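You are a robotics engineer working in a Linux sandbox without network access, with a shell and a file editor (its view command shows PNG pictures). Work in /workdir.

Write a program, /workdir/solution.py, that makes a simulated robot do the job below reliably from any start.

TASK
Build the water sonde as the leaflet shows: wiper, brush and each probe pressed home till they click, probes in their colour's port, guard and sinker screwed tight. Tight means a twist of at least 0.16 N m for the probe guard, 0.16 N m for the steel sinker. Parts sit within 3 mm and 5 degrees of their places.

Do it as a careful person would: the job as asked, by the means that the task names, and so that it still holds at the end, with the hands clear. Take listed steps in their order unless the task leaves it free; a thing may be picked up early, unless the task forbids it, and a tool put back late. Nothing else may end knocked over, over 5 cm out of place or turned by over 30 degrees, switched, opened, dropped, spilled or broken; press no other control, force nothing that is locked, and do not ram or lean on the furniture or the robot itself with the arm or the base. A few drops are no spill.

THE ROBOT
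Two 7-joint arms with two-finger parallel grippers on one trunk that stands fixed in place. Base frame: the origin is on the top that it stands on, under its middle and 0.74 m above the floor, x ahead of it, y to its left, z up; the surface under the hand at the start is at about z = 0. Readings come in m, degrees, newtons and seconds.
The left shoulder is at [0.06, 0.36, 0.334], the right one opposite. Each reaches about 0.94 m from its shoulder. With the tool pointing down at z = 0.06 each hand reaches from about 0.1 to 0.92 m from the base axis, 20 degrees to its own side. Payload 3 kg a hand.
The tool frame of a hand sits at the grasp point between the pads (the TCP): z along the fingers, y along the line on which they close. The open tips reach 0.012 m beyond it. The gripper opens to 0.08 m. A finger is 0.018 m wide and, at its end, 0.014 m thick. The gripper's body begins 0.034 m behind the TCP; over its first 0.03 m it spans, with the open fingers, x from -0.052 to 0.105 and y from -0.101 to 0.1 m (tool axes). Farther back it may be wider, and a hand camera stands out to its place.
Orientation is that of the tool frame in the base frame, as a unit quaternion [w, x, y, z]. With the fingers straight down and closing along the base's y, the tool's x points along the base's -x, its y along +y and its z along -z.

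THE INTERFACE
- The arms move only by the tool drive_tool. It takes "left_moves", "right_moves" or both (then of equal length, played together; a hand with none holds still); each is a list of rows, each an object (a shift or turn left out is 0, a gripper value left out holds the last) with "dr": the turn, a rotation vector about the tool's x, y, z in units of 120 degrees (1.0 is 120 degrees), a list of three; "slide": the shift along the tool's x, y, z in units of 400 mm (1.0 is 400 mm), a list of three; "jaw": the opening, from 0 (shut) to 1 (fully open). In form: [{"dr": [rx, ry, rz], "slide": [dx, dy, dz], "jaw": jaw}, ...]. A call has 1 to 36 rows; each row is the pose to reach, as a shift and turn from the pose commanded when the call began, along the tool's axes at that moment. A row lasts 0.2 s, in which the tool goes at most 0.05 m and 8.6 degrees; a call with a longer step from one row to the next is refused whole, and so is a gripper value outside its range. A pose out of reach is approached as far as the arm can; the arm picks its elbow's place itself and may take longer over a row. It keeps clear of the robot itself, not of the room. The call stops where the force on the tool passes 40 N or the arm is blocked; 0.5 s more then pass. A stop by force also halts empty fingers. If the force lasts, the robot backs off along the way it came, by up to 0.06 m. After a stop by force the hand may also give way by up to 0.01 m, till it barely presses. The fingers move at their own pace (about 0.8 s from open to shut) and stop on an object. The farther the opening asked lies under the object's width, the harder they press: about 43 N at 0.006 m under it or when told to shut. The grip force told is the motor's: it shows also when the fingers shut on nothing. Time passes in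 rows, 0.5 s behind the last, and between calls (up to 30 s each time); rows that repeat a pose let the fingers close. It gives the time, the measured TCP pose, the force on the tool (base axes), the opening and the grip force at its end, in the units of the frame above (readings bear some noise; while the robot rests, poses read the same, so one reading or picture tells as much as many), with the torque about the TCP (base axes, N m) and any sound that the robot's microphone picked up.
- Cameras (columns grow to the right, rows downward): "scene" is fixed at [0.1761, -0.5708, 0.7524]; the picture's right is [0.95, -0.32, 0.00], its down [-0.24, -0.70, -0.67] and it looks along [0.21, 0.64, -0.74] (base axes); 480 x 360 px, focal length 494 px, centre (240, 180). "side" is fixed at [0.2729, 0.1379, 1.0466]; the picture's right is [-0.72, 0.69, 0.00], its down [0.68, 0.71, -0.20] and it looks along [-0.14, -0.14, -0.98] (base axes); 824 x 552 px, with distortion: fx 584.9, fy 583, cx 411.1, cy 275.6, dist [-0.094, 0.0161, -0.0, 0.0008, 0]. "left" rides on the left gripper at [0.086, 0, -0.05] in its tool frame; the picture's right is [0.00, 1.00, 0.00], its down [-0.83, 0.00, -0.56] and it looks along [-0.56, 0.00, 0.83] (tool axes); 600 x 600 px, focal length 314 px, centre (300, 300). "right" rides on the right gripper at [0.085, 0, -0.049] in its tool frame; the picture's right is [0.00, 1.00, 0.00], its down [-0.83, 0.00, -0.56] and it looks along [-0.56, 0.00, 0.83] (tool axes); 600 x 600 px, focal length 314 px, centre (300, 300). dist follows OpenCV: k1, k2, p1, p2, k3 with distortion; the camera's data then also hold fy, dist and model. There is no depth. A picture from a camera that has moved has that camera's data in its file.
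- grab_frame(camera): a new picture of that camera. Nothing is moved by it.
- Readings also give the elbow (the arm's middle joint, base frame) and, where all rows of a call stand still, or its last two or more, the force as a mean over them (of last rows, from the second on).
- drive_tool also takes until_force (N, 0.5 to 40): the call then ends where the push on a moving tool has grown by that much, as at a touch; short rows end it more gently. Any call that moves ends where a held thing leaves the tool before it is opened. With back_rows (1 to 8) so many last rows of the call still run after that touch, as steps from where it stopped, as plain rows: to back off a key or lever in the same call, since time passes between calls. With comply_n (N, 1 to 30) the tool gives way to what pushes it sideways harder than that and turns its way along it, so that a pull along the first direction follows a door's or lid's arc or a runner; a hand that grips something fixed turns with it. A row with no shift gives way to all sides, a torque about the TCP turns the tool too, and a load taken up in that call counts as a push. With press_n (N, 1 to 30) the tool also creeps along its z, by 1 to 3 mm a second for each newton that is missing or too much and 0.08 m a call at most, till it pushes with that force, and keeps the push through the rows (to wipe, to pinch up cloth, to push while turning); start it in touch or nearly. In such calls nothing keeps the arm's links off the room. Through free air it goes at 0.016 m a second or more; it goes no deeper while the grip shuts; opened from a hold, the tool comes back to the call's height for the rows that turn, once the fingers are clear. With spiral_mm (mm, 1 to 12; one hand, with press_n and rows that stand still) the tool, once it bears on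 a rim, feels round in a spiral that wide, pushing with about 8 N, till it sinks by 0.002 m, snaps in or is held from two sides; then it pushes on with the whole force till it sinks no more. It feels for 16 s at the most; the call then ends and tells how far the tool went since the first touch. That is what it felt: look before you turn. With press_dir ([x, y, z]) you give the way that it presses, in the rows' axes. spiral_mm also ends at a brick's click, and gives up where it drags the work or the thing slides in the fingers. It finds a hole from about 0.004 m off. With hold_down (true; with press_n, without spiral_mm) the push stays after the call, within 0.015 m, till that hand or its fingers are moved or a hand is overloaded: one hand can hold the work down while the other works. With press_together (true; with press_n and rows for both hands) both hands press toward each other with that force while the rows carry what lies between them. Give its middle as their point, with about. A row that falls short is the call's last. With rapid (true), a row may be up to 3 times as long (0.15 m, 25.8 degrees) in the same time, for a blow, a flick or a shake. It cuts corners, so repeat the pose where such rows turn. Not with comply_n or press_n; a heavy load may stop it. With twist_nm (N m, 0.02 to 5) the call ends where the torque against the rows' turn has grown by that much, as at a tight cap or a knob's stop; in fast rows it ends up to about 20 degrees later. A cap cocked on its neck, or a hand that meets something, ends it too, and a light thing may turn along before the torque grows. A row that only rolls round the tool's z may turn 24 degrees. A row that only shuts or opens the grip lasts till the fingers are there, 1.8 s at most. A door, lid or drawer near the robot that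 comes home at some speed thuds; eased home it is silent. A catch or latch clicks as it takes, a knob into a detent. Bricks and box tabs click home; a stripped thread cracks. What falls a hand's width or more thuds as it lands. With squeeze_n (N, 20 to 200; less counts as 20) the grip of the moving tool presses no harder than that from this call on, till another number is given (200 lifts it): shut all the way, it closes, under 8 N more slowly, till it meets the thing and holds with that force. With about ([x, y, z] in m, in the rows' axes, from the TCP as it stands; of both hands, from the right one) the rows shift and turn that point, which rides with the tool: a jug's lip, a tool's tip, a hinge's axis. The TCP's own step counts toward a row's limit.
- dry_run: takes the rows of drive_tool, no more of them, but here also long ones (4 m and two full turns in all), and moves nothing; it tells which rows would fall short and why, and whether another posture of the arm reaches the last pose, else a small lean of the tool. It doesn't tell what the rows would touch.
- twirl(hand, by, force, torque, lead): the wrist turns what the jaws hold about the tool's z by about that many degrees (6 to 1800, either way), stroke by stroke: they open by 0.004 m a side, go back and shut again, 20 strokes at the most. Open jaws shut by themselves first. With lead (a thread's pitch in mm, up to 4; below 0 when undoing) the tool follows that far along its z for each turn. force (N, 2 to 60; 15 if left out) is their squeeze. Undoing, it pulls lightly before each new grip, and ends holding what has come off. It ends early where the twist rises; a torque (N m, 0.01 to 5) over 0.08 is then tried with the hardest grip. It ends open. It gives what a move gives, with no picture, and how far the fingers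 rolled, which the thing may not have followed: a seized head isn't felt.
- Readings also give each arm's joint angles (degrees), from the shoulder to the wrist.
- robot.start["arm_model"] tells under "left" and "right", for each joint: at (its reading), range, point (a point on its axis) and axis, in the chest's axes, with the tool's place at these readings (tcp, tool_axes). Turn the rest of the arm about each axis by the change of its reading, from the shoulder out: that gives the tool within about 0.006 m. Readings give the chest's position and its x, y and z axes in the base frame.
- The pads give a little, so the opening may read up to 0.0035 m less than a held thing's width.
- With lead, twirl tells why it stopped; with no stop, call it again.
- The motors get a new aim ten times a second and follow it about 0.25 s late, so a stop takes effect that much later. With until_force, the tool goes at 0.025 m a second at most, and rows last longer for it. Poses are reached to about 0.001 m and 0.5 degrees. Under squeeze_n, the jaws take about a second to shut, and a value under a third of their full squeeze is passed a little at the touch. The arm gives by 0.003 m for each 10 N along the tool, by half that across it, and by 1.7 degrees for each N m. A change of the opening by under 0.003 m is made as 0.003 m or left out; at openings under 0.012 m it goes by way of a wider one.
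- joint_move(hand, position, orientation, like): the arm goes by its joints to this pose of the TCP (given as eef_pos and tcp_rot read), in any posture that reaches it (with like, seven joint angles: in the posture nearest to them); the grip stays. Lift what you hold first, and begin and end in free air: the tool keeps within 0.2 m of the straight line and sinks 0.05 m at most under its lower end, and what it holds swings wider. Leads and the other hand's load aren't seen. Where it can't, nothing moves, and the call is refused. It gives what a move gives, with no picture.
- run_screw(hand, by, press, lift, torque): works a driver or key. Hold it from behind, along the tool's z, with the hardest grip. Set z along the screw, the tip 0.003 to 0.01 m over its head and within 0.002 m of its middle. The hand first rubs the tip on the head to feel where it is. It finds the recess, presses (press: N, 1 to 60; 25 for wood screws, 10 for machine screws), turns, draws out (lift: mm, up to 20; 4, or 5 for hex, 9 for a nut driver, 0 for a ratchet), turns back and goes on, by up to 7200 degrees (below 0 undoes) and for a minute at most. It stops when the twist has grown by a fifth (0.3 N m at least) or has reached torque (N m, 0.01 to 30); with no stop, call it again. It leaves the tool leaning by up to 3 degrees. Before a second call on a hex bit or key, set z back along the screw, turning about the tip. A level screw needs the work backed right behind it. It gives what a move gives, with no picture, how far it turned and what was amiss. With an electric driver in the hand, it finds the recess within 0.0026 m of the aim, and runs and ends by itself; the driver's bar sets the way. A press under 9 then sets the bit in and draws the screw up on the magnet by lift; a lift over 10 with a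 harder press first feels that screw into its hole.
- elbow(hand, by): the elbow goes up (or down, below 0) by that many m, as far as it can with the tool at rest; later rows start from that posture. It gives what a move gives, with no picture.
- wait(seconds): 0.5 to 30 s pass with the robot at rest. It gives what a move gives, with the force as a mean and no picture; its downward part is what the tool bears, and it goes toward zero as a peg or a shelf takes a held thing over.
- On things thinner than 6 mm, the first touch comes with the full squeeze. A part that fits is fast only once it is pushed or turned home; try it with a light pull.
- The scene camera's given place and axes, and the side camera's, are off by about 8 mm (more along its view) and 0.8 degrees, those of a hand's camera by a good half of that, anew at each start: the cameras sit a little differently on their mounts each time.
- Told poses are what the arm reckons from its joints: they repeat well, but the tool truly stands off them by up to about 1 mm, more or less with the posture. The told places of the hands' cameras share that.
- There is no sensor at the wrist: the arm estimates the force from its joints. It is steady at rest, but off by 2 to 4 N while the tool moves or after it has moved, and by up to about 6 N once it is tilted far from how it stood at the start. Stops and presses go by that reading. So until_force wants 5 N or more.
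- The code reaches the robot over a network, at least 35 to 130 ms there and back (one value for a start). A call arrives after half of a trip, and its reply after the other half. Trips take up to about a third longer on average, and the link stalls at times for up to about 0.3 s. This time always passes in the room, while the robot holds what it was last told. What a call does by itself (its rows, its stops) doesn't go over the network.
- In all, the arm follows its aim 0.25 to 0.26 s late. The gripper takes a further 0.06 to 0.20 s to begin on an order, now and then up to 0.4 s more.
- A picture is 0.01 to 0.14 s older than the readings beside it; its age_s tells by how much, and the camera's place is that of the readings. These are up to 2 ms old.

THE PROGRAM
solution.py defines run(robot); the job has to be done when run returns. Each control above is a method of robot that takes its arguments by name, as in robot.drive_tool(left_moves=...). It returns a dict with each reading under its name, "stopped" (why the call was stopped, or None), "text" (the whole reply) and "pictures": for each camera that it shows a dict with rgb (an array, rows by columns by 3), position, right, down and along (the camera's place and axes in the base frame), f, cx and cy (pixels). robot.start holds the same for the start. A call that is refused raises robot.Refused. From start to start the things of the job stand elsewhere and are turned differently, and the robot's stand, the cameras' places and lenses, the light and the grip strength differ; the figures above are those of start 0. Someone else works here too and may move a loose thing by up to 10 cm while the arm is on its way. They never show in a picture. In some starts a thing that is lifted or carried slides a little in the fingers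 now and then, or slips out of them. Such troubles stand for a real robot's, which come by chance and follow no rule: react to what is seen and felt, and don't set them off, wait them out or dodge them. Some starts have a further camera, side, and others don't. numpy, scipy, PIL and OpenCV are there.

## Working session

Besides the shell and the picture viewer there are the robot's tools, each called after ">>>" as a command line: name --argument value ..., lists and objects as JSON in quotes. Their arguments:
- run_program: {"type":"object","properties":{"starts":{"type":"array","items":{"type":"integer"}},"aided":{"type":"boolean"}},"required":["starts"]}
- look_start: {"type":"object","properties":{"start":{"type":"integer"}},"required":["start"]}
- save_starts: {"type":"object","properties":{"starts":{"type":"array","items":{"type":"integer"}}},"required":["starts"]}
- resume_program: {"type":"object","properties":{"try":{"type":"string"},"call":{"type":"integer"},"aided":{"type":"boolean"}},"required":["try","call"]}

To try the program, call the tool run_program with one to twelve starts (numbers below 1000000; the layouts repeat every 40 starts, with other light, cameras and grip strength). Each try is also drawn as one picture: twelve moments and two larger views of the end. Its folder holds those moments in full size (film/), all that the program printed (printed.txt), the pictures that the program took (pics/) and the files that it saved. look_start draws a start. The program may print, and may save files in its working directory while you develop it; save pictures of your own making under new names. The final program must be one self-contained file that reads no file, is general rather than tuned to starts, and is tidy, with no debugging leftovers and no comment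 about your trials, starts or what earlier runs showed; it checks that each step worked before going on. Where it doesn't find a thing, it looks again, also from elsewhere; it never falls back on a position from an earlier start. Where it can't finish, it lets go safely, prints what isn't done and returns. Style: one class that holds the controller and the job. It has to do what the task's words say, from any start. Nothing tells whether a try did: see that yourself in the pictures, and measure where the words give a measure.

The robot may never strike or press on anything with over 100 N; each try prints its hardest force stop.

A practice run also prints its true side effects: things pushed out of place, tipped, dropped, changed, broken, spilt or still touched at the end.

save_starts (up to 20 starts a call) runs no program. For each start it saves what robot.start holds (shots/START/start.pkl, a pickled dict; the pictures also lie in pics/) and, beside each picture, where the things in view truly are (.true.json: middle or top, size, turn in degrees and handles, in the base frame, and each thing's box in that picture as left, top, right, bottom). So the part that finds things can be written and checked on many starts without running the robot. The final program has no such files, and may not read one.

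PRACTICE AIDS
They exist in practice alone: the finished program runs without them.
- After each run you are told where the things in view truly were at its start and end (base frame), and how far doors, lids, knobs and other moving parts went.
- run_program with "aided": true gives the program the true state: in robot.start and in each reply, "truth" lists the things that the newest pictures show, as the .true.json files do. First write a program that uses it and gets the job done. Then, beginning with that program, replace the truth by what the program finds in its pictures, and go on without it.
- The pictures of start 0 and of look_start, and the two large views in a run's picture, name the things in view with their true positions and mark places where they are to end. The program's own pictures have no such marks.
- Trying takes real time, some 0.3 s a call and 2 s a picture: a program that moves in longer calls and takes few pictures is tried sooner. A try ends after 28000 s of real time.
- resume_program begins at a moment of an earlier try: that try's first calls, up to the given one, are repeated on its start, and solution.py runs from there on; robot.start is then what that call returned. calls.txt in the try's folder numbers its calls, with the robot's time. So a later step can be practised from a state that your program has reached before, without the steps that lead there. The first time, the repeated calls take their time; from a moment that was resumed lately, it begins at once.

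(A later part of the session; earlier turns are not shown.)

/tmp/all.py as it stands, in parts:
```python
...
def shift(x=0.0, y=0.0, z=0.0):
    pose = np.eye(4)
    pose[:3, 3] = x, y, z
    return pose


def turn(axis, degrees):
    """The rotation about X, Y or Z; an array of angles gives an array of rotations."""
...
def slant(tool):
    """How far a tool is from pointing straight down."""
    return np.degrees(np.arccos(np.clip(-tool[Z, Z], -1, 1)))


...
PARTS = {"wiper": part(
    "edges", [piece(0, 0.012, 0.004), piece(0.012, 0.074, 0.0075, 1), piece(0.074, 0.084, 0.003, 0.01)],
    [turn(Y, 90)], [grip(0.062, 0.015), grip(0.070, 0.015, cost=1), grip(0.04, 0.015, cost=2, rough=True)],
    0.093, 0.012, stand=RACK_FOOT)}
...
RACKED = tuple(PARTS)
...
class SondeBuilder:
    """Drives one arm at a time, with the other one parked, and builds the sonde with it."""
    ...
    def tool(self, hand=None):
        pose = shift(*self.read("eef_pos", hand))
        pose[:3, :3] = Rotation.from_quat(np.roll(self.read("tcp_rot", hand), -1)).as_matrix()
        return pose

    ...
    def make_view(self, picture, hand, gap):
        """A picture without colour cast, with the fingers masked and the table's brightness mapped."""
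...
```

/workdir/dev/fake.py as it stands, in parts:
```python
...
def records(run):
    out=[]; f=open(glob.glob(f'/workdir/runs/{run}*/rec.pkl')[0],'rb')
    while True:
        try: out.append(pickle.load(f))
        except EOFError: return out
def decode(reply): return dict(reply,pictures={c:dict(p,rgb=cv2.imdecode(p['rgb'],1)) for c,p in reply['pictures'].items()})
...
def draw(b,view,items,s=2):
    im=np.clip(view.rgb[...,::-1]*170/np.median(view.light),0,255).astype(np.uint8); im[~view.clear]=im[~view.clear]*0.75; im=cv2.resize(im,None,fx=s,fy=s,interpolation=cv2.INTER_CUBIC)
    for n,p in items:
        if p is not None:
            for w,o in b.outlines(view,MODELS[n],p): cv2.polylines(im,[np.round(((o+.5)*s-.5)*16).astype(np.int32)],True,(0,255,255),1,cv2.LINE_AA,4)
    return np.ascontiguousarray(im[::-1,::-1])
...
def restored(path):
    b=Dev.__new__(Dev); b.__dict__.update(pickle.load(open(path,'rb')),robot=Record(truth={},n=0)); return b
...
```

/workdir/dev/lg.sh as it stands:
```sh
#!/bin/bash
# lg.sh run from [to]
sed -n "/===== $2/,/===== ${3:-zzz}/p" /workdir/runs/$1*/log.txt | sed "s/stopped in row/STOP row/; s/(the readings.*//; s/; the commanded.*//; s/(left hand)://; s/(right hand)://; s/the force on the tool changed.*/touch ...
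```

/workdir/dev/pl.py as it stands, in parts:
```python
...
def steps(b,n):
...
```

```bash
cd /workdir; cat runs/032_start100/printed.txt; W=170 dev/lg.sh 032_start100 "guard" | head -60
```

```text
Trouble with the purple probe: it slipped out of the fingers
Trouble with the guard: the fingers missed it
The sonde is built.
time 681.9
===== guard after call 224
  #225 t376.5 l 5  p[0.2762 -0.0695 0.4502] F[0 0 -1] Tz0.13 g0.0298 q[68 -15 -4 118 -2 77 -20]
  #226 t378.8 l JM  p[0.4124 0.6783 0.4670] F[2 -2 0] Tz0.09 g0.0298 q[34 -39 -57 115 -32 87 -1]
  #228 t381.9 r 12  p[0.5723 -0.3855 0.3288] F[-0 0 1] Tz-0.15 g0.08 q[70 1 -73 117 -0 73 -5]
  #230 t383.5 r 4  p[0.5111 -0.3833 0.4502] F[-0 1 0] Tz0.01 g0.08 q[63 -25 -54 113 -18 93 12]
  #231 t387.8 r JM  p[0.5091 -0.2944 0.4498] F[-1 -1 -0] Tz-0.17 g0.08 q[-64 -29 58 113 22 94 -15]
  #233 t389.8 r 7  p[0.5669 -0.2847 0.3303] F[-1 0 0] Tz-0.11 g0.08 q[-85 -15 88 116 15 75 -6]
find guard [229, 234] r0.69 err[-1.0 -0.2 -0.9] yaw 60.6 true 142.0 tilt 90
note guard [ 0.5379 -0.3933  0.0421] err[-1.0 -0.2 -0.9] yaw 60.6 true 142.0 tilt 90
plan guard 0 None 0.0s
plan guard 3 right tilt 80 w 0.0315 cost 8.5 0.3s
  #235 t392.3 r 4  p[0.5085 -0.2930 0.4502] F[-1 -2 0] Tz-0.12 g0.08 q[-62 -28 57 113 21 94 -14]
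  #236 t395.0 r JM  p[0.5209 -0.3034 0.4496] F[-1 -0 2] Tz-0.03 g0.08 q[6 -14 4 115 -7 85 -50]
  #238 t398.0 r 10  p[0.5947 -0.2906 0.1922] F[-1 -0 -1] Tz-0.04 g0.048 q[6 12 4 124 -12 51 -44]
hover guard #239 r0.61 d [0.5 0.5 0. ] err[-0.6 0.3 -0.9] yaw 60.8 true 142.0 tilt 90
  #240 t399.3 r 3  p[0.5960 -0.2903 0.0919] F[-1 -1 0] Tz-0.09 g0.048 q[6 24 3 124 -14 39 -40]
  #241 t400.9 r 5 {uf: 8} p[0.5963 -0.2899 0.0723] F[-1 -1 -0] Tz-0.10 g0.048 q[6 26 3 124 -15 37 -40]
  #242 t403.0 r 8 {uf: 8} p[0.5958 -0.2897 0.0419] F[-0 -1 -0] Tz-0.12 g0.048 q[7 31 2 123 -16 34 -38]
  #243 t404.4 r 1  p[0.5959 -0.2897 0.0421] F[0 -1 -0] Tz-0.12 g0.0 q[7 31 2 123 -16 34 -38]
RECOVER guard
  #244 t405.3 r 1  p[0.5959 -0.2897 0.0420] F[-0 -1 0] Tz-0.12 g0.012 q[7 31 2 123 -16 34 -38]
  #245 t406.6 r 3  p[0.5958 -0.2899 0.1424] F[2 0 0] Tz-0.10 g0.012 q[5 18 4 124 -13 45 -42]
  #246 t409.5 r 8  p[0.5213 -0.3039 0.4502] F[-0 1 0] Tz-0.09 g0.012 q[5 -13 5 115 -7 85 -50]
  #247 t412.4 r JM  p[0.5139 -0.3832 0.4504] F[0 0 0] Tz-0.14 g0.012 q[50 -19 -45 113 -12 91 6]
  #249 t415.0 r 7  p[0.5724 -0.3859 0.3291] F[-2 1 1] Tz-0.09 g0.08 q[49 0 -52 117 -1 73 -5]
  #251 t417.2 r 4  p[0.5138 -0.3816 0.4496] F[-1 -0 1] Tz-0.03 g0.08 q[50 -19 -45 113 -12 91 6]
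  #252 t422.7 r JM  p[0.5100 -0.2940 0.4496] F[0 -0 -2] Tz-0.02 g0.08 q[-98 30 121 112 -21 94 26]
  #254 t425.4 r 7  p[0.5677 -0.2858 0.3302] F[-1 1 0] Tz-0.11 g0.08 q[-79 20 93 116 -18 75 20]
find guard [250, 255] r0.70 err[-0.3 0.7 -0.9] yaw 89.4 true 179.0 tilt 90
note guard [ 0.553  -0.4968  0.0421] err[-0.3 0.7 -0.9] yaw 89.4 true 179.0 tilt 90
  #256 t428.9 r 4  p[0.5098 -0.2951 0.4515] F[-2 0 -1] Tz-0.18 g0.08 q[-99 30 122 113 -21 94 26]
  #257 t433.1 r JM  p[0.5029 -0.4126 0.4499] F[-0 1 0] Tz0.15 g0.08 q[-8 -21 1 123 1 77 13]
  #259 t435.5 r 9  p[0.5008 -0.4131 0.1990] F[-1 -0 1] Tz0.07 g0.08 q[-8 -5 1 147 -0 39 13]
  #262 t439.6 r 17  p[0.5445 -0.4845 0.1991] F[-1 -1 1] Tz-0.04 g0.08 q[-11 3 -4 136 0 40 -94]
  #265 t443.7 r 17  p[0.6080 -0.4322 0.1992] F[-2 -0 0] Tz-0.08 g0.08 q[-13 11 6 126 -1 44 -187]
find guard [260, 263, 266] r0.15 err[2.4 10.5 22.5] yaw 0.0 true 179.0 tilt 90
find guard [260, 263, 266] r0.66 err[-1.5 0.3 -0.9] yaw 89.4 true 179.0 tilt 90
find guard [260, 263, 266] r0.24 err[2.3 2.8 6.5] yaw 126.4 true 179.0 tilt 90
held guard #260 r0.17 d [1.  1.3 3.4] err[1.9 9.4 25.8] yaw -0.0 true 179.0 tilt 90
held guard #260 r0.67 d [-0.   0.2 -1.9] err[-1.7 0.5 -2.0] yaw 89.6 true 179.0 tilt 90
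held guard #260 r0.26 d [-1.3 -2.5 -3.6] err[0.9 3.8 5.2] yaw 123.6 true 179.0 tilt 90
held guard #260 r0.68 d [0.2 0.  0. ] err[-1.6 0.5 -1.9] yaw 89.6 true 179.0 tilt 90
held guard #260 r0.55 d [-0.2  0.1  0.4] err[-1.8 -28.9 -2.3] yaw -90.2 true 179.0 tilt 90
note guard [ 0.5518 -0.4972  0.0421] err[-1.5 0.3 -0.9] yaw 89.4 true 179.0 tilt 90
plan guard 0 None 0.0s
plan guard 3 right tilt 55 w 0.0315 cost 6.0 0.4s
  #268 t451.5 r 17  p[0.5534 -0.3791 0.1923] F[1 -1 -2] Tz-0.12 g0.048 q[8 7 -1 133 -44 54 -51]
hover guard #269 r0.65 d [ 0.4 -0.2  0. ] err[-1.1 0.1 -0.9] yaw 89.4 true 179.0 tilt 90
  #270 t452.8 r 3  p[0.5529 -0.3784 0.0915] F[1 -2 -1] Tz-0.11 g0.048 q[8 20 -2 132 -52 45 -40]
  #271 t454.3 r 5 {uf: 8} p[0.5527 -0.3805 0.0718] F[2 -1 -1] Tz-0.15 g0.048 q[8 23 -3 131 -52 44 -39]
  #272 t456.5 r 8 {uf: 8} p[0.5540 -0.3791 0.0430] F[0 -0 0] Tz-0.04 g0.048 q[9 28 -4 130 -55 42 -35]
  #273 t458.1 r 1  p[0.5539 -0.3790 0.0429] F[-0 -0 0] Tz-0.05 g0.0311 q[9 28 -4 130 -55 42 -35]
  #274 t459.2 r 2  p[0.5540 -0.3794 0.0932] F[0 0 -3] Tz-0.11 g0.0311 q[8 20 -2 132 -52 45 -41]
  #275 t461.7 r 9  p[0.5357 -0.3805 0.4506] F[1 -0 -3] Tz-0.17 g0.0311 q[9 -13 2 119 -34 83 -72]
  #276 t464.6 r JM  p[0.4693 -0.3523 0.4502] F[-7 2 -0] Tz-0.49 g0.0311 q[-37 -6 18 112 38 115 -137]
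  #278 t467.2 r 10  p[0.5088 -0.3601 0.1678] F[-6 0 0] Tz-0.36 g0.0311 q[-31 22 17 121 31 82 -150]
  #279 t470.3 r 36 {uf: 6} p[0.5089 -0.3606 0.1181] F[-5 2 3] Tz-0.22 g0.0311 q[-33 28 19 121 30 76 -152] STOP row 13  touch
  #280 t471.4 r 3 {press_n: 2} p[0.5086 -0.3604 0.1183] F[-5 2 1] Tz-0.25 g0.0311 q[-33 28 19 121 30 76 -152]
note guard [ 0.5083 -0.3594 -0.0001] err[-0.7 0.4 -0.6] yaw 120.0 true -180.0 tilt 0
  #281 t472.4 r 1  p[0.5087 -0.3604 0.1183] F[-6 2 2] Tz-0.30 g0.0391 q[-33 28 19 121 30 76 -152]
```

```bash
cat > /tmp/a.py <<'E'
from fake import *
rec=records('032_start100')
for n in range(234,251):
    r=rec[n][2]
    if isinstance(r,str): continue
    t=[t for t in r.get('truth') or [] if t['name']=='probe guard']
    print(n,rec[n][0],r.get('time'),t and (t[0]['centre'],t[0]['yaw']))
E
/tmp/py /tmp/a.py; cd /workdir; cat runs/032_start104/printed.txt; W=170 dev/lg.sh 032_start104 "guard" | grep -v "JM\|^held" | head -70
```

```text
234 grab_frame None ([0.571, -0.336, 0.043], 142.0)
235 drive_tool 392.3 ([0.571, -0.336, 0.043], 142.0)
236 joint_move 395.0 ([0.571, -0.336, 0.043], 142.0)
237 dry_run None ([0.571, -0.336, 0.043], 142.0)
238 drive_tool 398.0 ([0.571, -0.336, 0.043], 142.0)
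239 grab_frame None ([0.571, -0.336, 0.043], 142.0)
240 drive_tool 399.3 ([0.56, -0.401, 0.043], 172.0)
241 drive_tool 400.9 ([0.554, -0.432, 0.043], 179.0)
242 drive_tool 403.0 ([0.554, -0.432, 0.043], 179.0)
243 drive_tool 404.4 ([0.554, -0.432, 0.043], 179.0)
244 drive_tool 405.3 ([0.554, -0.432, 0.043], 179.0)
245 drive_tool 406.6 ([0.554, -0.432, 0.043], 179.0)
246 drive_tool 409.5 ([0.554, -0.432, 0.043], 179.0)
247 joint_move 412.4 ([0.554, -0.432, 0.043], 179.0)
248 dry_run None ([0.554, -0.432, 0.043], 179.0)
249 drive_tool 415.0 ([0.554, -0.432, 0.043], 179.0)
250 grab_frame None ([0.554, -0.432, 0.043], 179.0)
Trouble with the guard: the fingers missed it
The sonde is built.
time 632.4
===== guard after call 190
  #192 t301.7 r 7  p[0.2432 0.0807 0.3302] F[0 -2 -1] Tz-0.08 g0.0799 q[25 -8 42 124 4 72 -10]
  #195 t303.1 r 3  p[0.2195 0.1104 0.3299] F[2 -2 1] Tz-0.02 g0.0799 q[26 -1 45 117 -0 77 -2]
find guard [193, 196] r0.65 err[0.8 1.0 -0.9] yaw 9.7 true 92.0 tilt 90
note guard [0.1292 0.0859 0.0421] err[0.8 1.0 -0.9] yaw 9.7 true 92.0 tilt 90
find sinker [193, 196] r0.60 err[-0.9 -0.4 0.0] yaw 0.0 true 133.0 tilt 0
note sinker [ 0.3091 -0.0964  0.    ] err[-0.9 -0.4 0.0] yaw 0.0 true 133.0 tilt 0
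plan guard 0 None 0.0s
plan guard 3 right tilt -80 w 0.0125 cost 11.2 1.1s
  #198 t310.4 r 19  p[0.1683 0.0918 0.2300] F[-0 -0 1] Tz-0.01 g0.0286 q[32 -5 41 138 16 51 -126]
hover guard #199 r0.56 d [-0.4 -1.1  0. ] err[0.3 0.1 -0.9] yaw 9.9 true 92.0 tilt 90
  #200 t311.7 r 3  p[0.1686 0.0924 0.1303] F[0 -0 -1] Tz-0.23 g0.0286 q[34 12 40 141 3 34 -120]
  #201 t313.5 r 6 {uf: 8} p[0.1681 0.0917 0.1102] F[0 -0 0] Tz-0.07 g0.0286 q[35 15 38 141 -0 32 -117]
  #202 t315.7 r 8 {uf: 8} p[0.1680 0.0912 0.0795] F[0 -1 1] Tz-0.02 g0.0286 q[38 20 34 141 -5 27 -114]
  #203 t316.9 r 1  p[0.1680 0.0912 0.0795] F[-0 -1 1] Tz-0.02 g0.0135 q[38 20 34 141 -5 27 -114]
  #204 t318.0 r 2  p[0.1676 0.0915 0.1302] F[1 -0 -2] Tz-0.25 g0.0135 q[33 11 41 142 3 34 -119]
  #206 t323.6 r 22  p[0.3887 -0.0557 0.2893] F[0 2 -2] Tz-0.24 g0.0135 q[8 1 23 124 27 84 -45]
  #207 t328.8 r 22  p[0.5071 -0.2916 0.0892] F[-0 2 -3] Tz-0.28 g0.0135 q[-12 36 2 115 44 87 22]
  #208 t331.6 r 23 {uf: 6} p[0.5078 -0.2916 0.0547] F[-1 1 -4] Tz-0.36 g0.0135 q[-12 41 2 113 44 85 20] STOP row 11  touch
  #209 t332.6 r 14 {uf: 6} p[0.5079 -0.2919 0.0540] F[-1 2 -4] Tz-0.24 g0.0135 q[-12 41 2 113 44 85 20] STOP row 2  touch
  #210 t333.6 r 14 {uf: 6} p[0.5080 -0.2920 0.0531] F[-0 1 -3] Tz-0.34 g0.0135 q[-12 42 2 113 44 85 20] STOP row 2  touch
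  #211 t334.8 r 3 {press_n: 2} p[0.5083 -0.2919 0.0523] F[-1 -1 1] Tz-0.28 g0.0135 q[-12 42 2 112 44 86 20]
note guard [ 0.4936 -0.2669  0.0061] err[-0.7 1.1 -1.7] yaw 120.3 true -60.0 tilt 9
  #212 t336.7 r 1  p[0.5085 -0.2920 0.0522] F[-0 1 -2] Tz-0.34 g0.0205 q[-12 42 2 112 44 86 20]
  #213 t337.9 r 3  p[0.5191 -0.3116 0.1097] F[-2 2 -3] Tz-0.51 g0.0205 q[-14 36 2 113 42 91 23]
  #215 t342.2 r 16  p[0.4994 -0.3041 0.3300] F[1 0 -3] Tz-0.14 g0.0796 q[-0 -12 8 130 0 72 -6]
  #218 t344.2 r 6  p[0.4749 -0.2068 0.3299] F[0 -2 -1] Tz-0.11 g0.0796 q[5 -12 14 131 4 71 3]
find guard [216, 219] r0.25 err[-5.4 1.8 22.5] yaw 0.0 true -147.0 tilt 90
note guard [ 0.4926 -0.2402  0.    ] err[-5.4 1.8 22.5] yaw 0.0 true -147.0 tilt 90
find sinker [216, 219] r0.63 err[0.8 0.4 0.0] yaw 0.0 true 133.0 tilt 0
note sinker [ 0.3108 -0.0956  0.    ] err[0.8 0.4 0.0] yaw 0.0 true 133.0 tilt 0
plan guard 0 right tilt 0 w 0.0315 cost 0.9 0.6s
  #221 t348.8 r 12  p[0.4929 -0.2408 0.2687] F[0 -1 -1] Tz-0.08 g0.0475 q[9 -12 6 142 1 50 -60]
hover guard #222 r0.29 d [  0.7 -13.2   0. ] err[-4.7 -11.4 22.5] yaw 0.0 true -147.0 tilt 90
  #224 t350.3 r 3  p[0.4931 -0.2529 0.2672] F[0 -0 -0] Tz-0.19 g0.0475 q[9 -13 5 143 2 49 -63]
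hover guard #225 r0.30 d [ 0.4 -2.7  0. ] err[-4.3 -14.1 22.5] yaw 0.0 true -147.0 tilt 90
  #226 t351.6 r 3  p[0.4938 -0.2567 0.1681] F[1 -1 -0] Tz-0.06 g0.0475 q[8 -1 5 148 0 33 -62]
  #227 t353.4 r 6 {uf: 8} p[0.4942 -0.2561 0.1486] F[1 0 1] Tz-0.01 g0.0475 q[8 2 5 148 0 30 -62]
  #228 t355.6 r 8 {uf: 8} p[0.4937 -0.2561 0.1175] F[-0 -0 0] Tz-0.01 g0.0475 q[8 7 5 148 -2 25 -60]
  #229 t357.0 r 1  p[0.4936 -0.2561 0.1176] F[0 -0 0] Tz0.00 g0.0 q[8 7 5 148 -2 25 -60]
RECOVER guard
  #230 t358.0 r 1  p[0.4936 -0.2561 0.1176] F[0 -0 0] Tz0.02 g0.0121 q[8 7 5 148 -2 25 -60]
  #231 t359.1 r 3  p[0.4934 -0.2558 0.2176] F[1 -1 -1] Tz-0.12 g0.0121 q[8 -7 5 146 1 42 -62]
  #233 t362.8 r 12  p[0.5049 -0.3048 0.3301] F[-0 -0 -1] Tz-0.17 g0.0797 q[1 -11 6 129 -0 72 -6]
  #236 t364.9 r 6  p[0.4820 -0.2070 0.3296] F[-0 -1 -1] Tz-0.13 g0.0797 q[6 -11 12 130 4 71 3]
find guard [234, 237] r0.70 err[0.9 0.4 -0.9] yaw 123.4 true -147.0 tilt 90
note guard [ 0.5349 -0.2963  0.0421] err[0.9 0.4 -0.9] yaw 123.4 true -147.0 tilt 90
  #239 t369.0 r 7  p[0.4574 -0.2786 0.2006] F[1 -1 -0] Tz-0.12 g0.0797 q[6 -12 6 154 2 38 -30]
  #242 t373.7 r 19  p[0.5513 -0.2598 0.1987] F[-0 -1 -1] Tz-0.09 g0.0797 q[11 4 1 136 -0 41 -148]
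  #245 t378.9 r 22  p[0.4775 -0.2155 0.2006] F[2 -1 -0] Tz-0.11 g0.0797 q[12 -6 7 147 1 39 14]
  #246 t381.1 r 8  p[0.4562 -0.2065 0.1997] F[1 -1 -2] Tz-0.11 g0.0797 q[10 -9 11 150 3 38 59]
find guard [240, 243, 247] r0.19 err[-1.0 7.3 22.5] yaw 0.0 true -147.0 tilt 90
find guard [240, 243, 247] r0.72 err[0.6 0.1 -0.9] yaw 123.3 true -147.0 tilt 90
find guard [240, 243, 247] r0.25 err[17.8 -2.0 24.8] yaw -34.6 true -147.0 tilt 90
note guard [ 0.5346 -0.2966  0.0421] err[0.6 0.1 -0.9] yaw 123.3 true -147.0 tilt 90
find sinker [234, 237] r0.62 err[0.7 0.7 0.0] yaw 0.0 true 133.0 tilt 0
note sinker [ 0.3107 -0.0953  0.    ] err[0.7 0.7 0.0] yaw 0.0 true 133.0 tilt 0
plan guard 0 None 0.0s
plan guard 3 right tilt -80 w 0.0125 cost 10.8 1.7s
  #249 t388.8 r 6  p[0.5121 -0.2640 0.2299] F[1 -2 -3] Tz-0.02 g0.0281 q[3 -7 11 144 -12 40 80]
hover guard #250 r0.59 d [1. 0. 0.] err[1.4 -0.0 -0.9] yaw 123.6 true -147.0 tilt 90
  #251 t390.1 r 3  p[0.5138 -0.2627 0.1293] F[1 -0 1] Tz0.11 g0.0281 q[2 7 10 146 -26 26 91]
  #252 t391.7 r 5 {uf: 8} p[0.5137 -0.2634 0.1106] F[0 -0 -0] Tz0.13 g0.0281 q[3 10 9 145 -29 23 94]
  #253 t393.9 r 8 {uf: 8} p[0.5140 -0.2633 0.0802] F[1 -0 0] Tz0.08 g0.0281 q[4 15 6 144 -33 20 98]
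  #254 t395.1 r 1  p[0.5139 -0.2633 0.0802] F[1 -0 0] Tz0.07 g0.013 q[4 15 7 144 -33 20 98]
  #255 t396.0 r 2  p[0.5130 -0.2636 0.1303] F[1 0 -3] Tz-0.05 g0.013 q[2 7 10 146 -24 26 90]
  #256 t398.3 r 8  p[0.5132 -0.2632 0.4503] F[0 -1 -3] Tz-0.05 g0.013 q[3 -20 11 123 -6 73 71]
  #259 t403.6 r 12  p[0.5109 -0.2932 0.0901] F[-0 1 -4] Tz-0.30 g0.013 q[8 39 -20 114 54 96 16]
  #260 t406.3 r 23 {uf: 6} p[0.5103 -0.2927 0.0546] F[0 1 -3] Tz-0.19 g0.013 q[7 43 -18 112 54 94 14] STOP row 11  touch
  #261 t407.4 r 14 {uf: 6} p[0.5108 -0.2927 0.0538] F[-1 2 -3] Tz-0.29 g0.013 q[7 44 -18 111 54 94 14] STOP row 2  touch
```

```bash
cd /workdir; W=170 dev/lg.sh 032_start104 "guard" | grep -v "JM\|^held" | sed -n 71,90p; cat > /tmp/a.py <<'E'
from fake import *
rec=records('032_start104')
for n in list(range(203,217))+list(range(254,268)):
    r=rec[n][2]
    if isinstance(r,str): continue
    t=[t for t in r.get('truth') or [] if t['name']=='probe guard']
    b=SondeBuilder.__new__(SondeBuilder); b.reply=r
    print(n,rec[n][0],r.get('time'),t and (t[0]['centre'],t[0]['yaw'],t[0]['tilt']), 'right_tcp_rot' in r and round(slant(b.tool('right'))))
E
/tmp/py /tmp/a.py
```

```text
  #262 t408.6 r 14 {uf: 6} p[0.5107 -0.2927 0.0504] F[-0 2 -5] Tz-0.30 g0.013 q[7 44 -18 111 54 94 14] STOP row 3  touch
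  #263 t409.8 r 3 {press_n: 2} p[0.5111 -0.2929 0.0475] F[-2 2 -0] Tz-0.31 g0.013 q[7 45 -18 111 54 94 14]
note guard [ 0.4965 -0.2675  0.0009] err[-0.3 1.8 -5.0] yaw 120.1 true -58.0 tilt 6
  #264 t411.3 r 1  p[0.5110 -0.2930 0.0466] F[-1 1 -0] Tz-0.30 g0.0211 q[7 44 -18 111 54 93 14]
  #265 t412.5 r 3  p[0.5217 -0.3133 0.1060] F[0 -0 -2] Tz-0.46 g0.0211 q[6 38 -20 111 51 98 18]
  #266 t415.0 r 9  p[0.4669 -0.3062 0.4506] F[0 0 -1] Tz-0.43 g0.0211 q[6 -3 -21 115 46 118 47]
  #269 t419.5 r 6  p[0.5016 -0.3058 0.3300] F[-0 0 -1] Tz-0.09 g0.0799 q[12 -12 -4 130 -2 71 -5]
  #272 t421.6 r 6  p[0.4772 -0.2072 0.3304] F[0 -0 -1] Tz-0.12 g0.0799 q[17 -12 2 130 2 71 5]
find guard [270, 273] r0.81 err[-0.5 0.2 -0.5] yaw 0.0 true -54.0 tilt 0
note guard [ 0.4975 -0.2758  0.    ] err[-0.5 0.2 -0.5] yaw 0.0 true -54.0 tilt 0
plan guard 0 right tilt 0 w 0.0315 cost 0.8 0.6s
  #275 t425.9 r 12  p[0.4978 -0.2755 0.2678] F[1 -1 0] Tz0.01 g0.0481 q[18 -13 -8 143 -2 50 -63]
hover guard #276 r0.78 d [0.4 0.1 0. ] err[-0.2 0.3 -0.5] yaw 0.0 true -54.0 tilt 0
  #277 t427.2 r 3  p[0.4973 -0.2768 0.1681] F[0 -1 -1] Tz0.10 g0.0481 q[18 -1 -8 148 -1 33 -64]
  #278 t429.0 r 6 {uf: 8} p[0.4984 -0.2752 0.1481] F[-0 -1 0] Tz0.06 g0.0481 q[18 2 -7 148 -0 30 -64]
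  #279 t431.2 r 8 {uf: 8} p[0.4979 -0.2762 0.1183] F[-0 -0 0] Tz0.11 g0.0481 q[18 7 -7 148 3 25 -66]
  #280 t432.4 r 1  p[0.4979 -0.2762 0.1185] F[-0 -0 0] Tz0.12 g0.0311 q[18 7 -7 148 2 25 -66]
  #281 t433.4 r 2  p[0.4969 -0.2760 0.1685] F[1 -1 -3] Tz-0.07 g0.0311 q[18 -1 -7 148 0 33 -64]
  #283 t437.8 r 16  p[0.2907 -0.0001 0.3271] F[0 -1 -1] Tz0.01 g0.0311 q[37 -22 20 141 8 59 -33]
  #285 t439.6 r 5 {uf: 7} p[0.2903 0.0004 0.3104] F[0 -1 0] Tz0.12 g0.0311 q[37 -20 20 142 8 57 -33]
203 drive_tool 316.9 ([0.193, 0.096, 0.043], 97.0, 90) 10
204 drive_tool 318.0 ([0.193, 0.096, 0.093], 60.0, 90) 10
205 dry_run None ([0.193, 0.096, 0.093], 64.0, 90) False
206 drive_tool 323.6 ([0.357, -0.079, 0.267], -1.0, 77) 38
207 drive_tool 328.8 ([0.486, -0.255, 0.107], -60.0, 12) 68
208 drive_tool 331.6 ([0.487, -0.256, 0.073], -60.0, 11) 69
209 drive_tool 332.6 ([0.487, -0.256, 0.072], -60.0, 11) 68
210 drive_tool 333.6 ([0.487, -0.256, 0.072], -60.0, 10) 68
211 drive_tool 334.8 ([0.488, -0.257, 0.072], -60.0, 9) 69
212 drive_tool 336.7 ([0.504, -0.276, 0.066], -65.0, 0) 69
213 drive_tool 337.9 ([0.511, -0.284, 0.077], -67.0, 23) 68
214 dry_run None ([0.511, -0.285, 0.077], -67.0, 23) False
215 drive_tool 342.2 ([0.498, -0.242, 0.043], -147.0, 90) 10
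216 grab_frame None ([0.498, -0.242, 0.043], -147.0, 90) False
254 drive_tool 395.1 ([0.499, -0.242, 0.043], 33.0, 90) 10
255 drive_tool 396.0 ([0.498, -0.242, 0.093], 36.0, 90) 10
256 drive_tool 398.3 ([0.499, -0.242, 0.413], 35.0, 90) 10
257 joint_move 400.5 ([0.446, -0.252, 0.467], -59.0, 12) 68
258 dry_run None ([0.446, -0.252, 0.468], -59.0, 12) False
259 drive_tool 403.6 ([0.489, -0.257, 0.108], -59.0, 12) 68
260 drive_tool 406.3 ([0.489, -0.256, 0.073], -58.0, 11) 68
261 drive_tool 407.4 ([0.489, -0.257, 0.074], -58.0, 9) 68
262 drive_tool 408.6 ([0.489, -0.258, 0.073], -58.0, 6) 68
263 drive_tool 409.8 ([0.49, -0.258, 0.07], -58.0, 6) 69
264 drive_tool 411.3 ([0.491, -0.269, 0.066], -53.0, 0) 68
265 drive_tool 412.5 ([0.492, -0.27, 0.07], -52.0, 7) 68
266 drive_tool 415.0 ([0.498, -0.276, 0.066], -54.0, 0) 68
267 joint_move 417.0 ([0.498, -0.276, 0.066], -54.0, 0) 10
```

```bash
cat > /tmp/a.py <<'E'
from fake import *
b=restored('/workdir/runs/032_start106/state_72.pkl'); rec=records('032_start106')
def view(n,gap=0.08):
    h=rec[n][1]['camera']; v=b.make_view(decode(rec[n][2])['pictures'][h],h,gap); v.n=n; return v
V=[view(n) for n in (86,89)]
print({k:v[:3,3] for k,v in b.things.items()}); print([(t['name'],t['centre'],t['tilt']) for t in rec[86][2]['truth']])
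cv2.imwrite('/tmp/a.png',np.hstack([draw(b,v,[(n,p) for n,p in b.things.items() if n in RACKED],1) for v in V]))
E
/tmp/py /tmp/a.py
```

```text
{'sonde': array([ 0.289 , -0.0004,  0.    ]), 'leaflet': array([ 0.4167, -0.1041,  0.    ]), 'easel': array([ 0.6112, -0.1181, -0.    ]), 'red probe': array([0.1754, 0.1951, 0.01  ]), 'yellow probe': array([0.234, 0.1  , 0.01 ]), 'green probe': array([0.1792, 0.1446, 0.01  ]), 'blue probe': array([0.2302, 0.15  , 0.01  ]), 'purple probe': array([0.2241, 0.199 , 0.01  ]), 'rack': array([0.2046, 0.1473, 0.    ]), 'guard': array([0.1807, 0.0457, 0.0421]), 'brush': array([0.4516, 0.1764, 0.    ]), 'sinker': array([ 0.1944, -0.2271,  0.    ]), 'wiper': array([0.2889, 0.0011, 0.093 ])}
[('wiper motor', [0.29, 0.0, 0.135], 0), ('acidity probe', [0.23, 0.15, 0.047], 0), ('conductivity probe', [-0.016, 0.243, 0.007], 90), ('oxygen probe', [0.235, 0.102, 0.047], 0), ('turbidity probe', [0.18, 0.146, 0.047], 0), ('nitrate probe', [0.226, 0.2, 0.047], 0), ('wiper brush', [0.453, 0.176, 0.008], 0), ('probe guard', [0.188, -0.019, 0.043], 90), ('steel sinker', [0.196, -0.226, 0.011], 0), ('probe block', [0.205, 0.149, 0.011], 0), ('extraction cartridge', [0.295, 0.441, 0.047], 0), ('flow valve', [0.245, 0.441, 0.025], 0), ('extraction cartridge', [0.295, 0.487, 0.047], 0), ('flow valve', [0.245, 0.487, 0.025], 0), ('leaflet', [0.604, 0.74, 0.133], 0), ('extraction cartridge', [0.295, 0.579, 0.047], 0)]
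```

View /tmp/a.png

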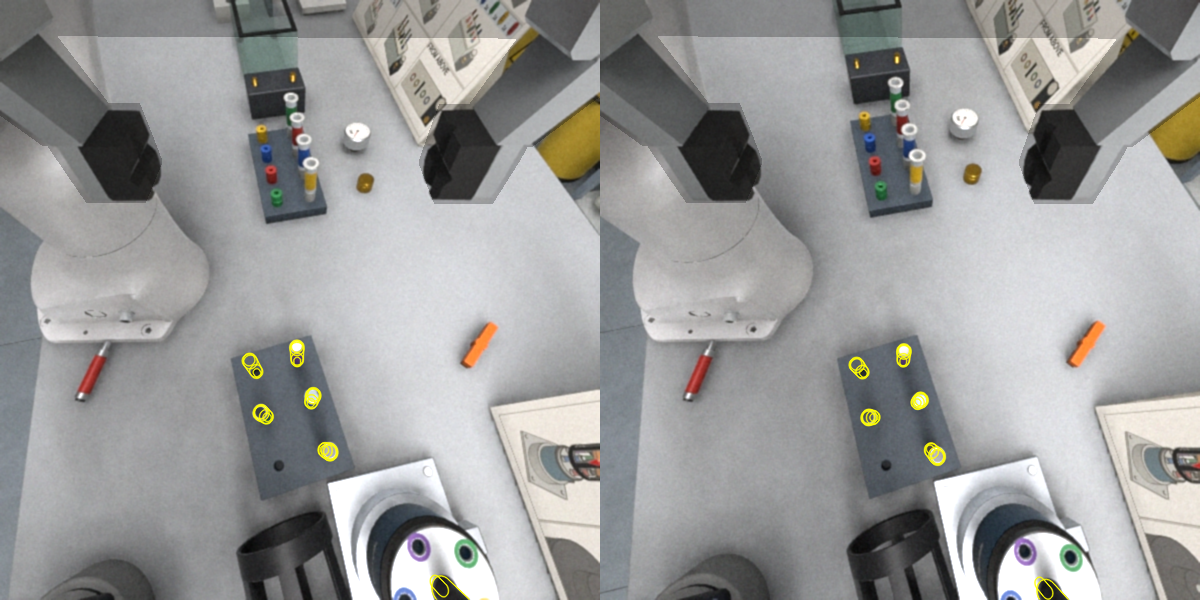

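```bash
cd /workdir/dev; ./py sl.py 032 | cut -c1-200; cat > /tmp/a.py <<'E'
from pl import *
import fake
b=restored('/workdir/runs/032_start106/state_72.pkl'); n='red probe'; b.failures=[]
for yaw in (66,246):
    b.things[n]=shift(-0.016,0.243)@turn(Z,yaw)@PARTS[n].rests[1]
    print(yaw,steps(b,n))
E
./py /tmp/a.py
```

```text
032_start100
   #149 purple probe d2 dt1.0 z0.07>0.12 d[-1  0 50] gap0.0 at[0.341, 0.178, 0.047] tilt0 
   #208 brush d22 dt6.2 z0.06>0.22 d[1 0 3] gap0.0137 at[0.292, -0.099, 0.208] tilt0 
032_start101

032_start102

032_start103
   #248 brush d12['twist_nm'] dt5.0 z0.22>0.22 d[-2  2 -1] gap0.0314 at[0.241, -0.049, 0.176] tilt1 
   #253 brush d12['twist_nm'] dt3.4 z0.22>0.21 d[-2  2 -1] gap0.0314 at[0.241, -0.049, 0.176] tilt1 
   #258 brush d10['twist_nm'] dt2.5 z0.21>0.21 d[-3  1 -1] gap0.0314 at[0.241, -0.049, 0.176] tilt1 
032_start104
   #262 guard d14['until_force'] dt13.5 z0.05>0.05 d[ 4 -1 -3] gap0.013 at[0.489, -0.258, 0.073] tilt6 
032_start105

032_start106

032_start107

032_start108

032_start109
   #267 guard d22 dt6.3 z0.09>0.17 d[3 2 0] gap0.0313 at[0.418, -0.321, 0.131] tilt36 
   #301 brush d12['twist_nm'] dt2.9 z0.22>0.22 d[-3  0 -2] gap0.0313 at[0.291, -0.1, 0.176] tilt1 
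   #306 brush d12['twist_nm'] dt2.9 z0.22>0.22 d[-3 -1 -1] gap0.0309 at[0.291, -0.1, 0.176] tilt1 
   #311 brush d12['twist_nm'] dt3.7 z0.22>0.21 d[-4  0 -1] gap0.0313 at[0.291, -0.1, 0.176] tilt1 
   #316 brush d10['twist_nm'] dt2.9 z0.21>0.21 d[-3 -2 -1] gap0.0311 at[0.291, -0.1, 0.176] tilt1 
032_start110

032_start111
   #183 brush d19 dt10.5 z0.45>0.22 d[ 0 -1  4] gap0.0671 at[0.292, 0.002, 0.207] tilt0 
   #275 guard d12 dt3.0 z0.17>0.30 d[-63 106 208] gap0.0 at[0.436, -0.016, 0.043] tilt90 
plan red probe 0 None 0.2s
plan red probe 9 None 0.4s
66 FAIL
plan red probe 0 left tilt 45 w 0.014 cost 11.1 0.4s
plan red probe 9 left tilt 45 w 0.014 cost 10.4 0.5s
246 l45:11
```

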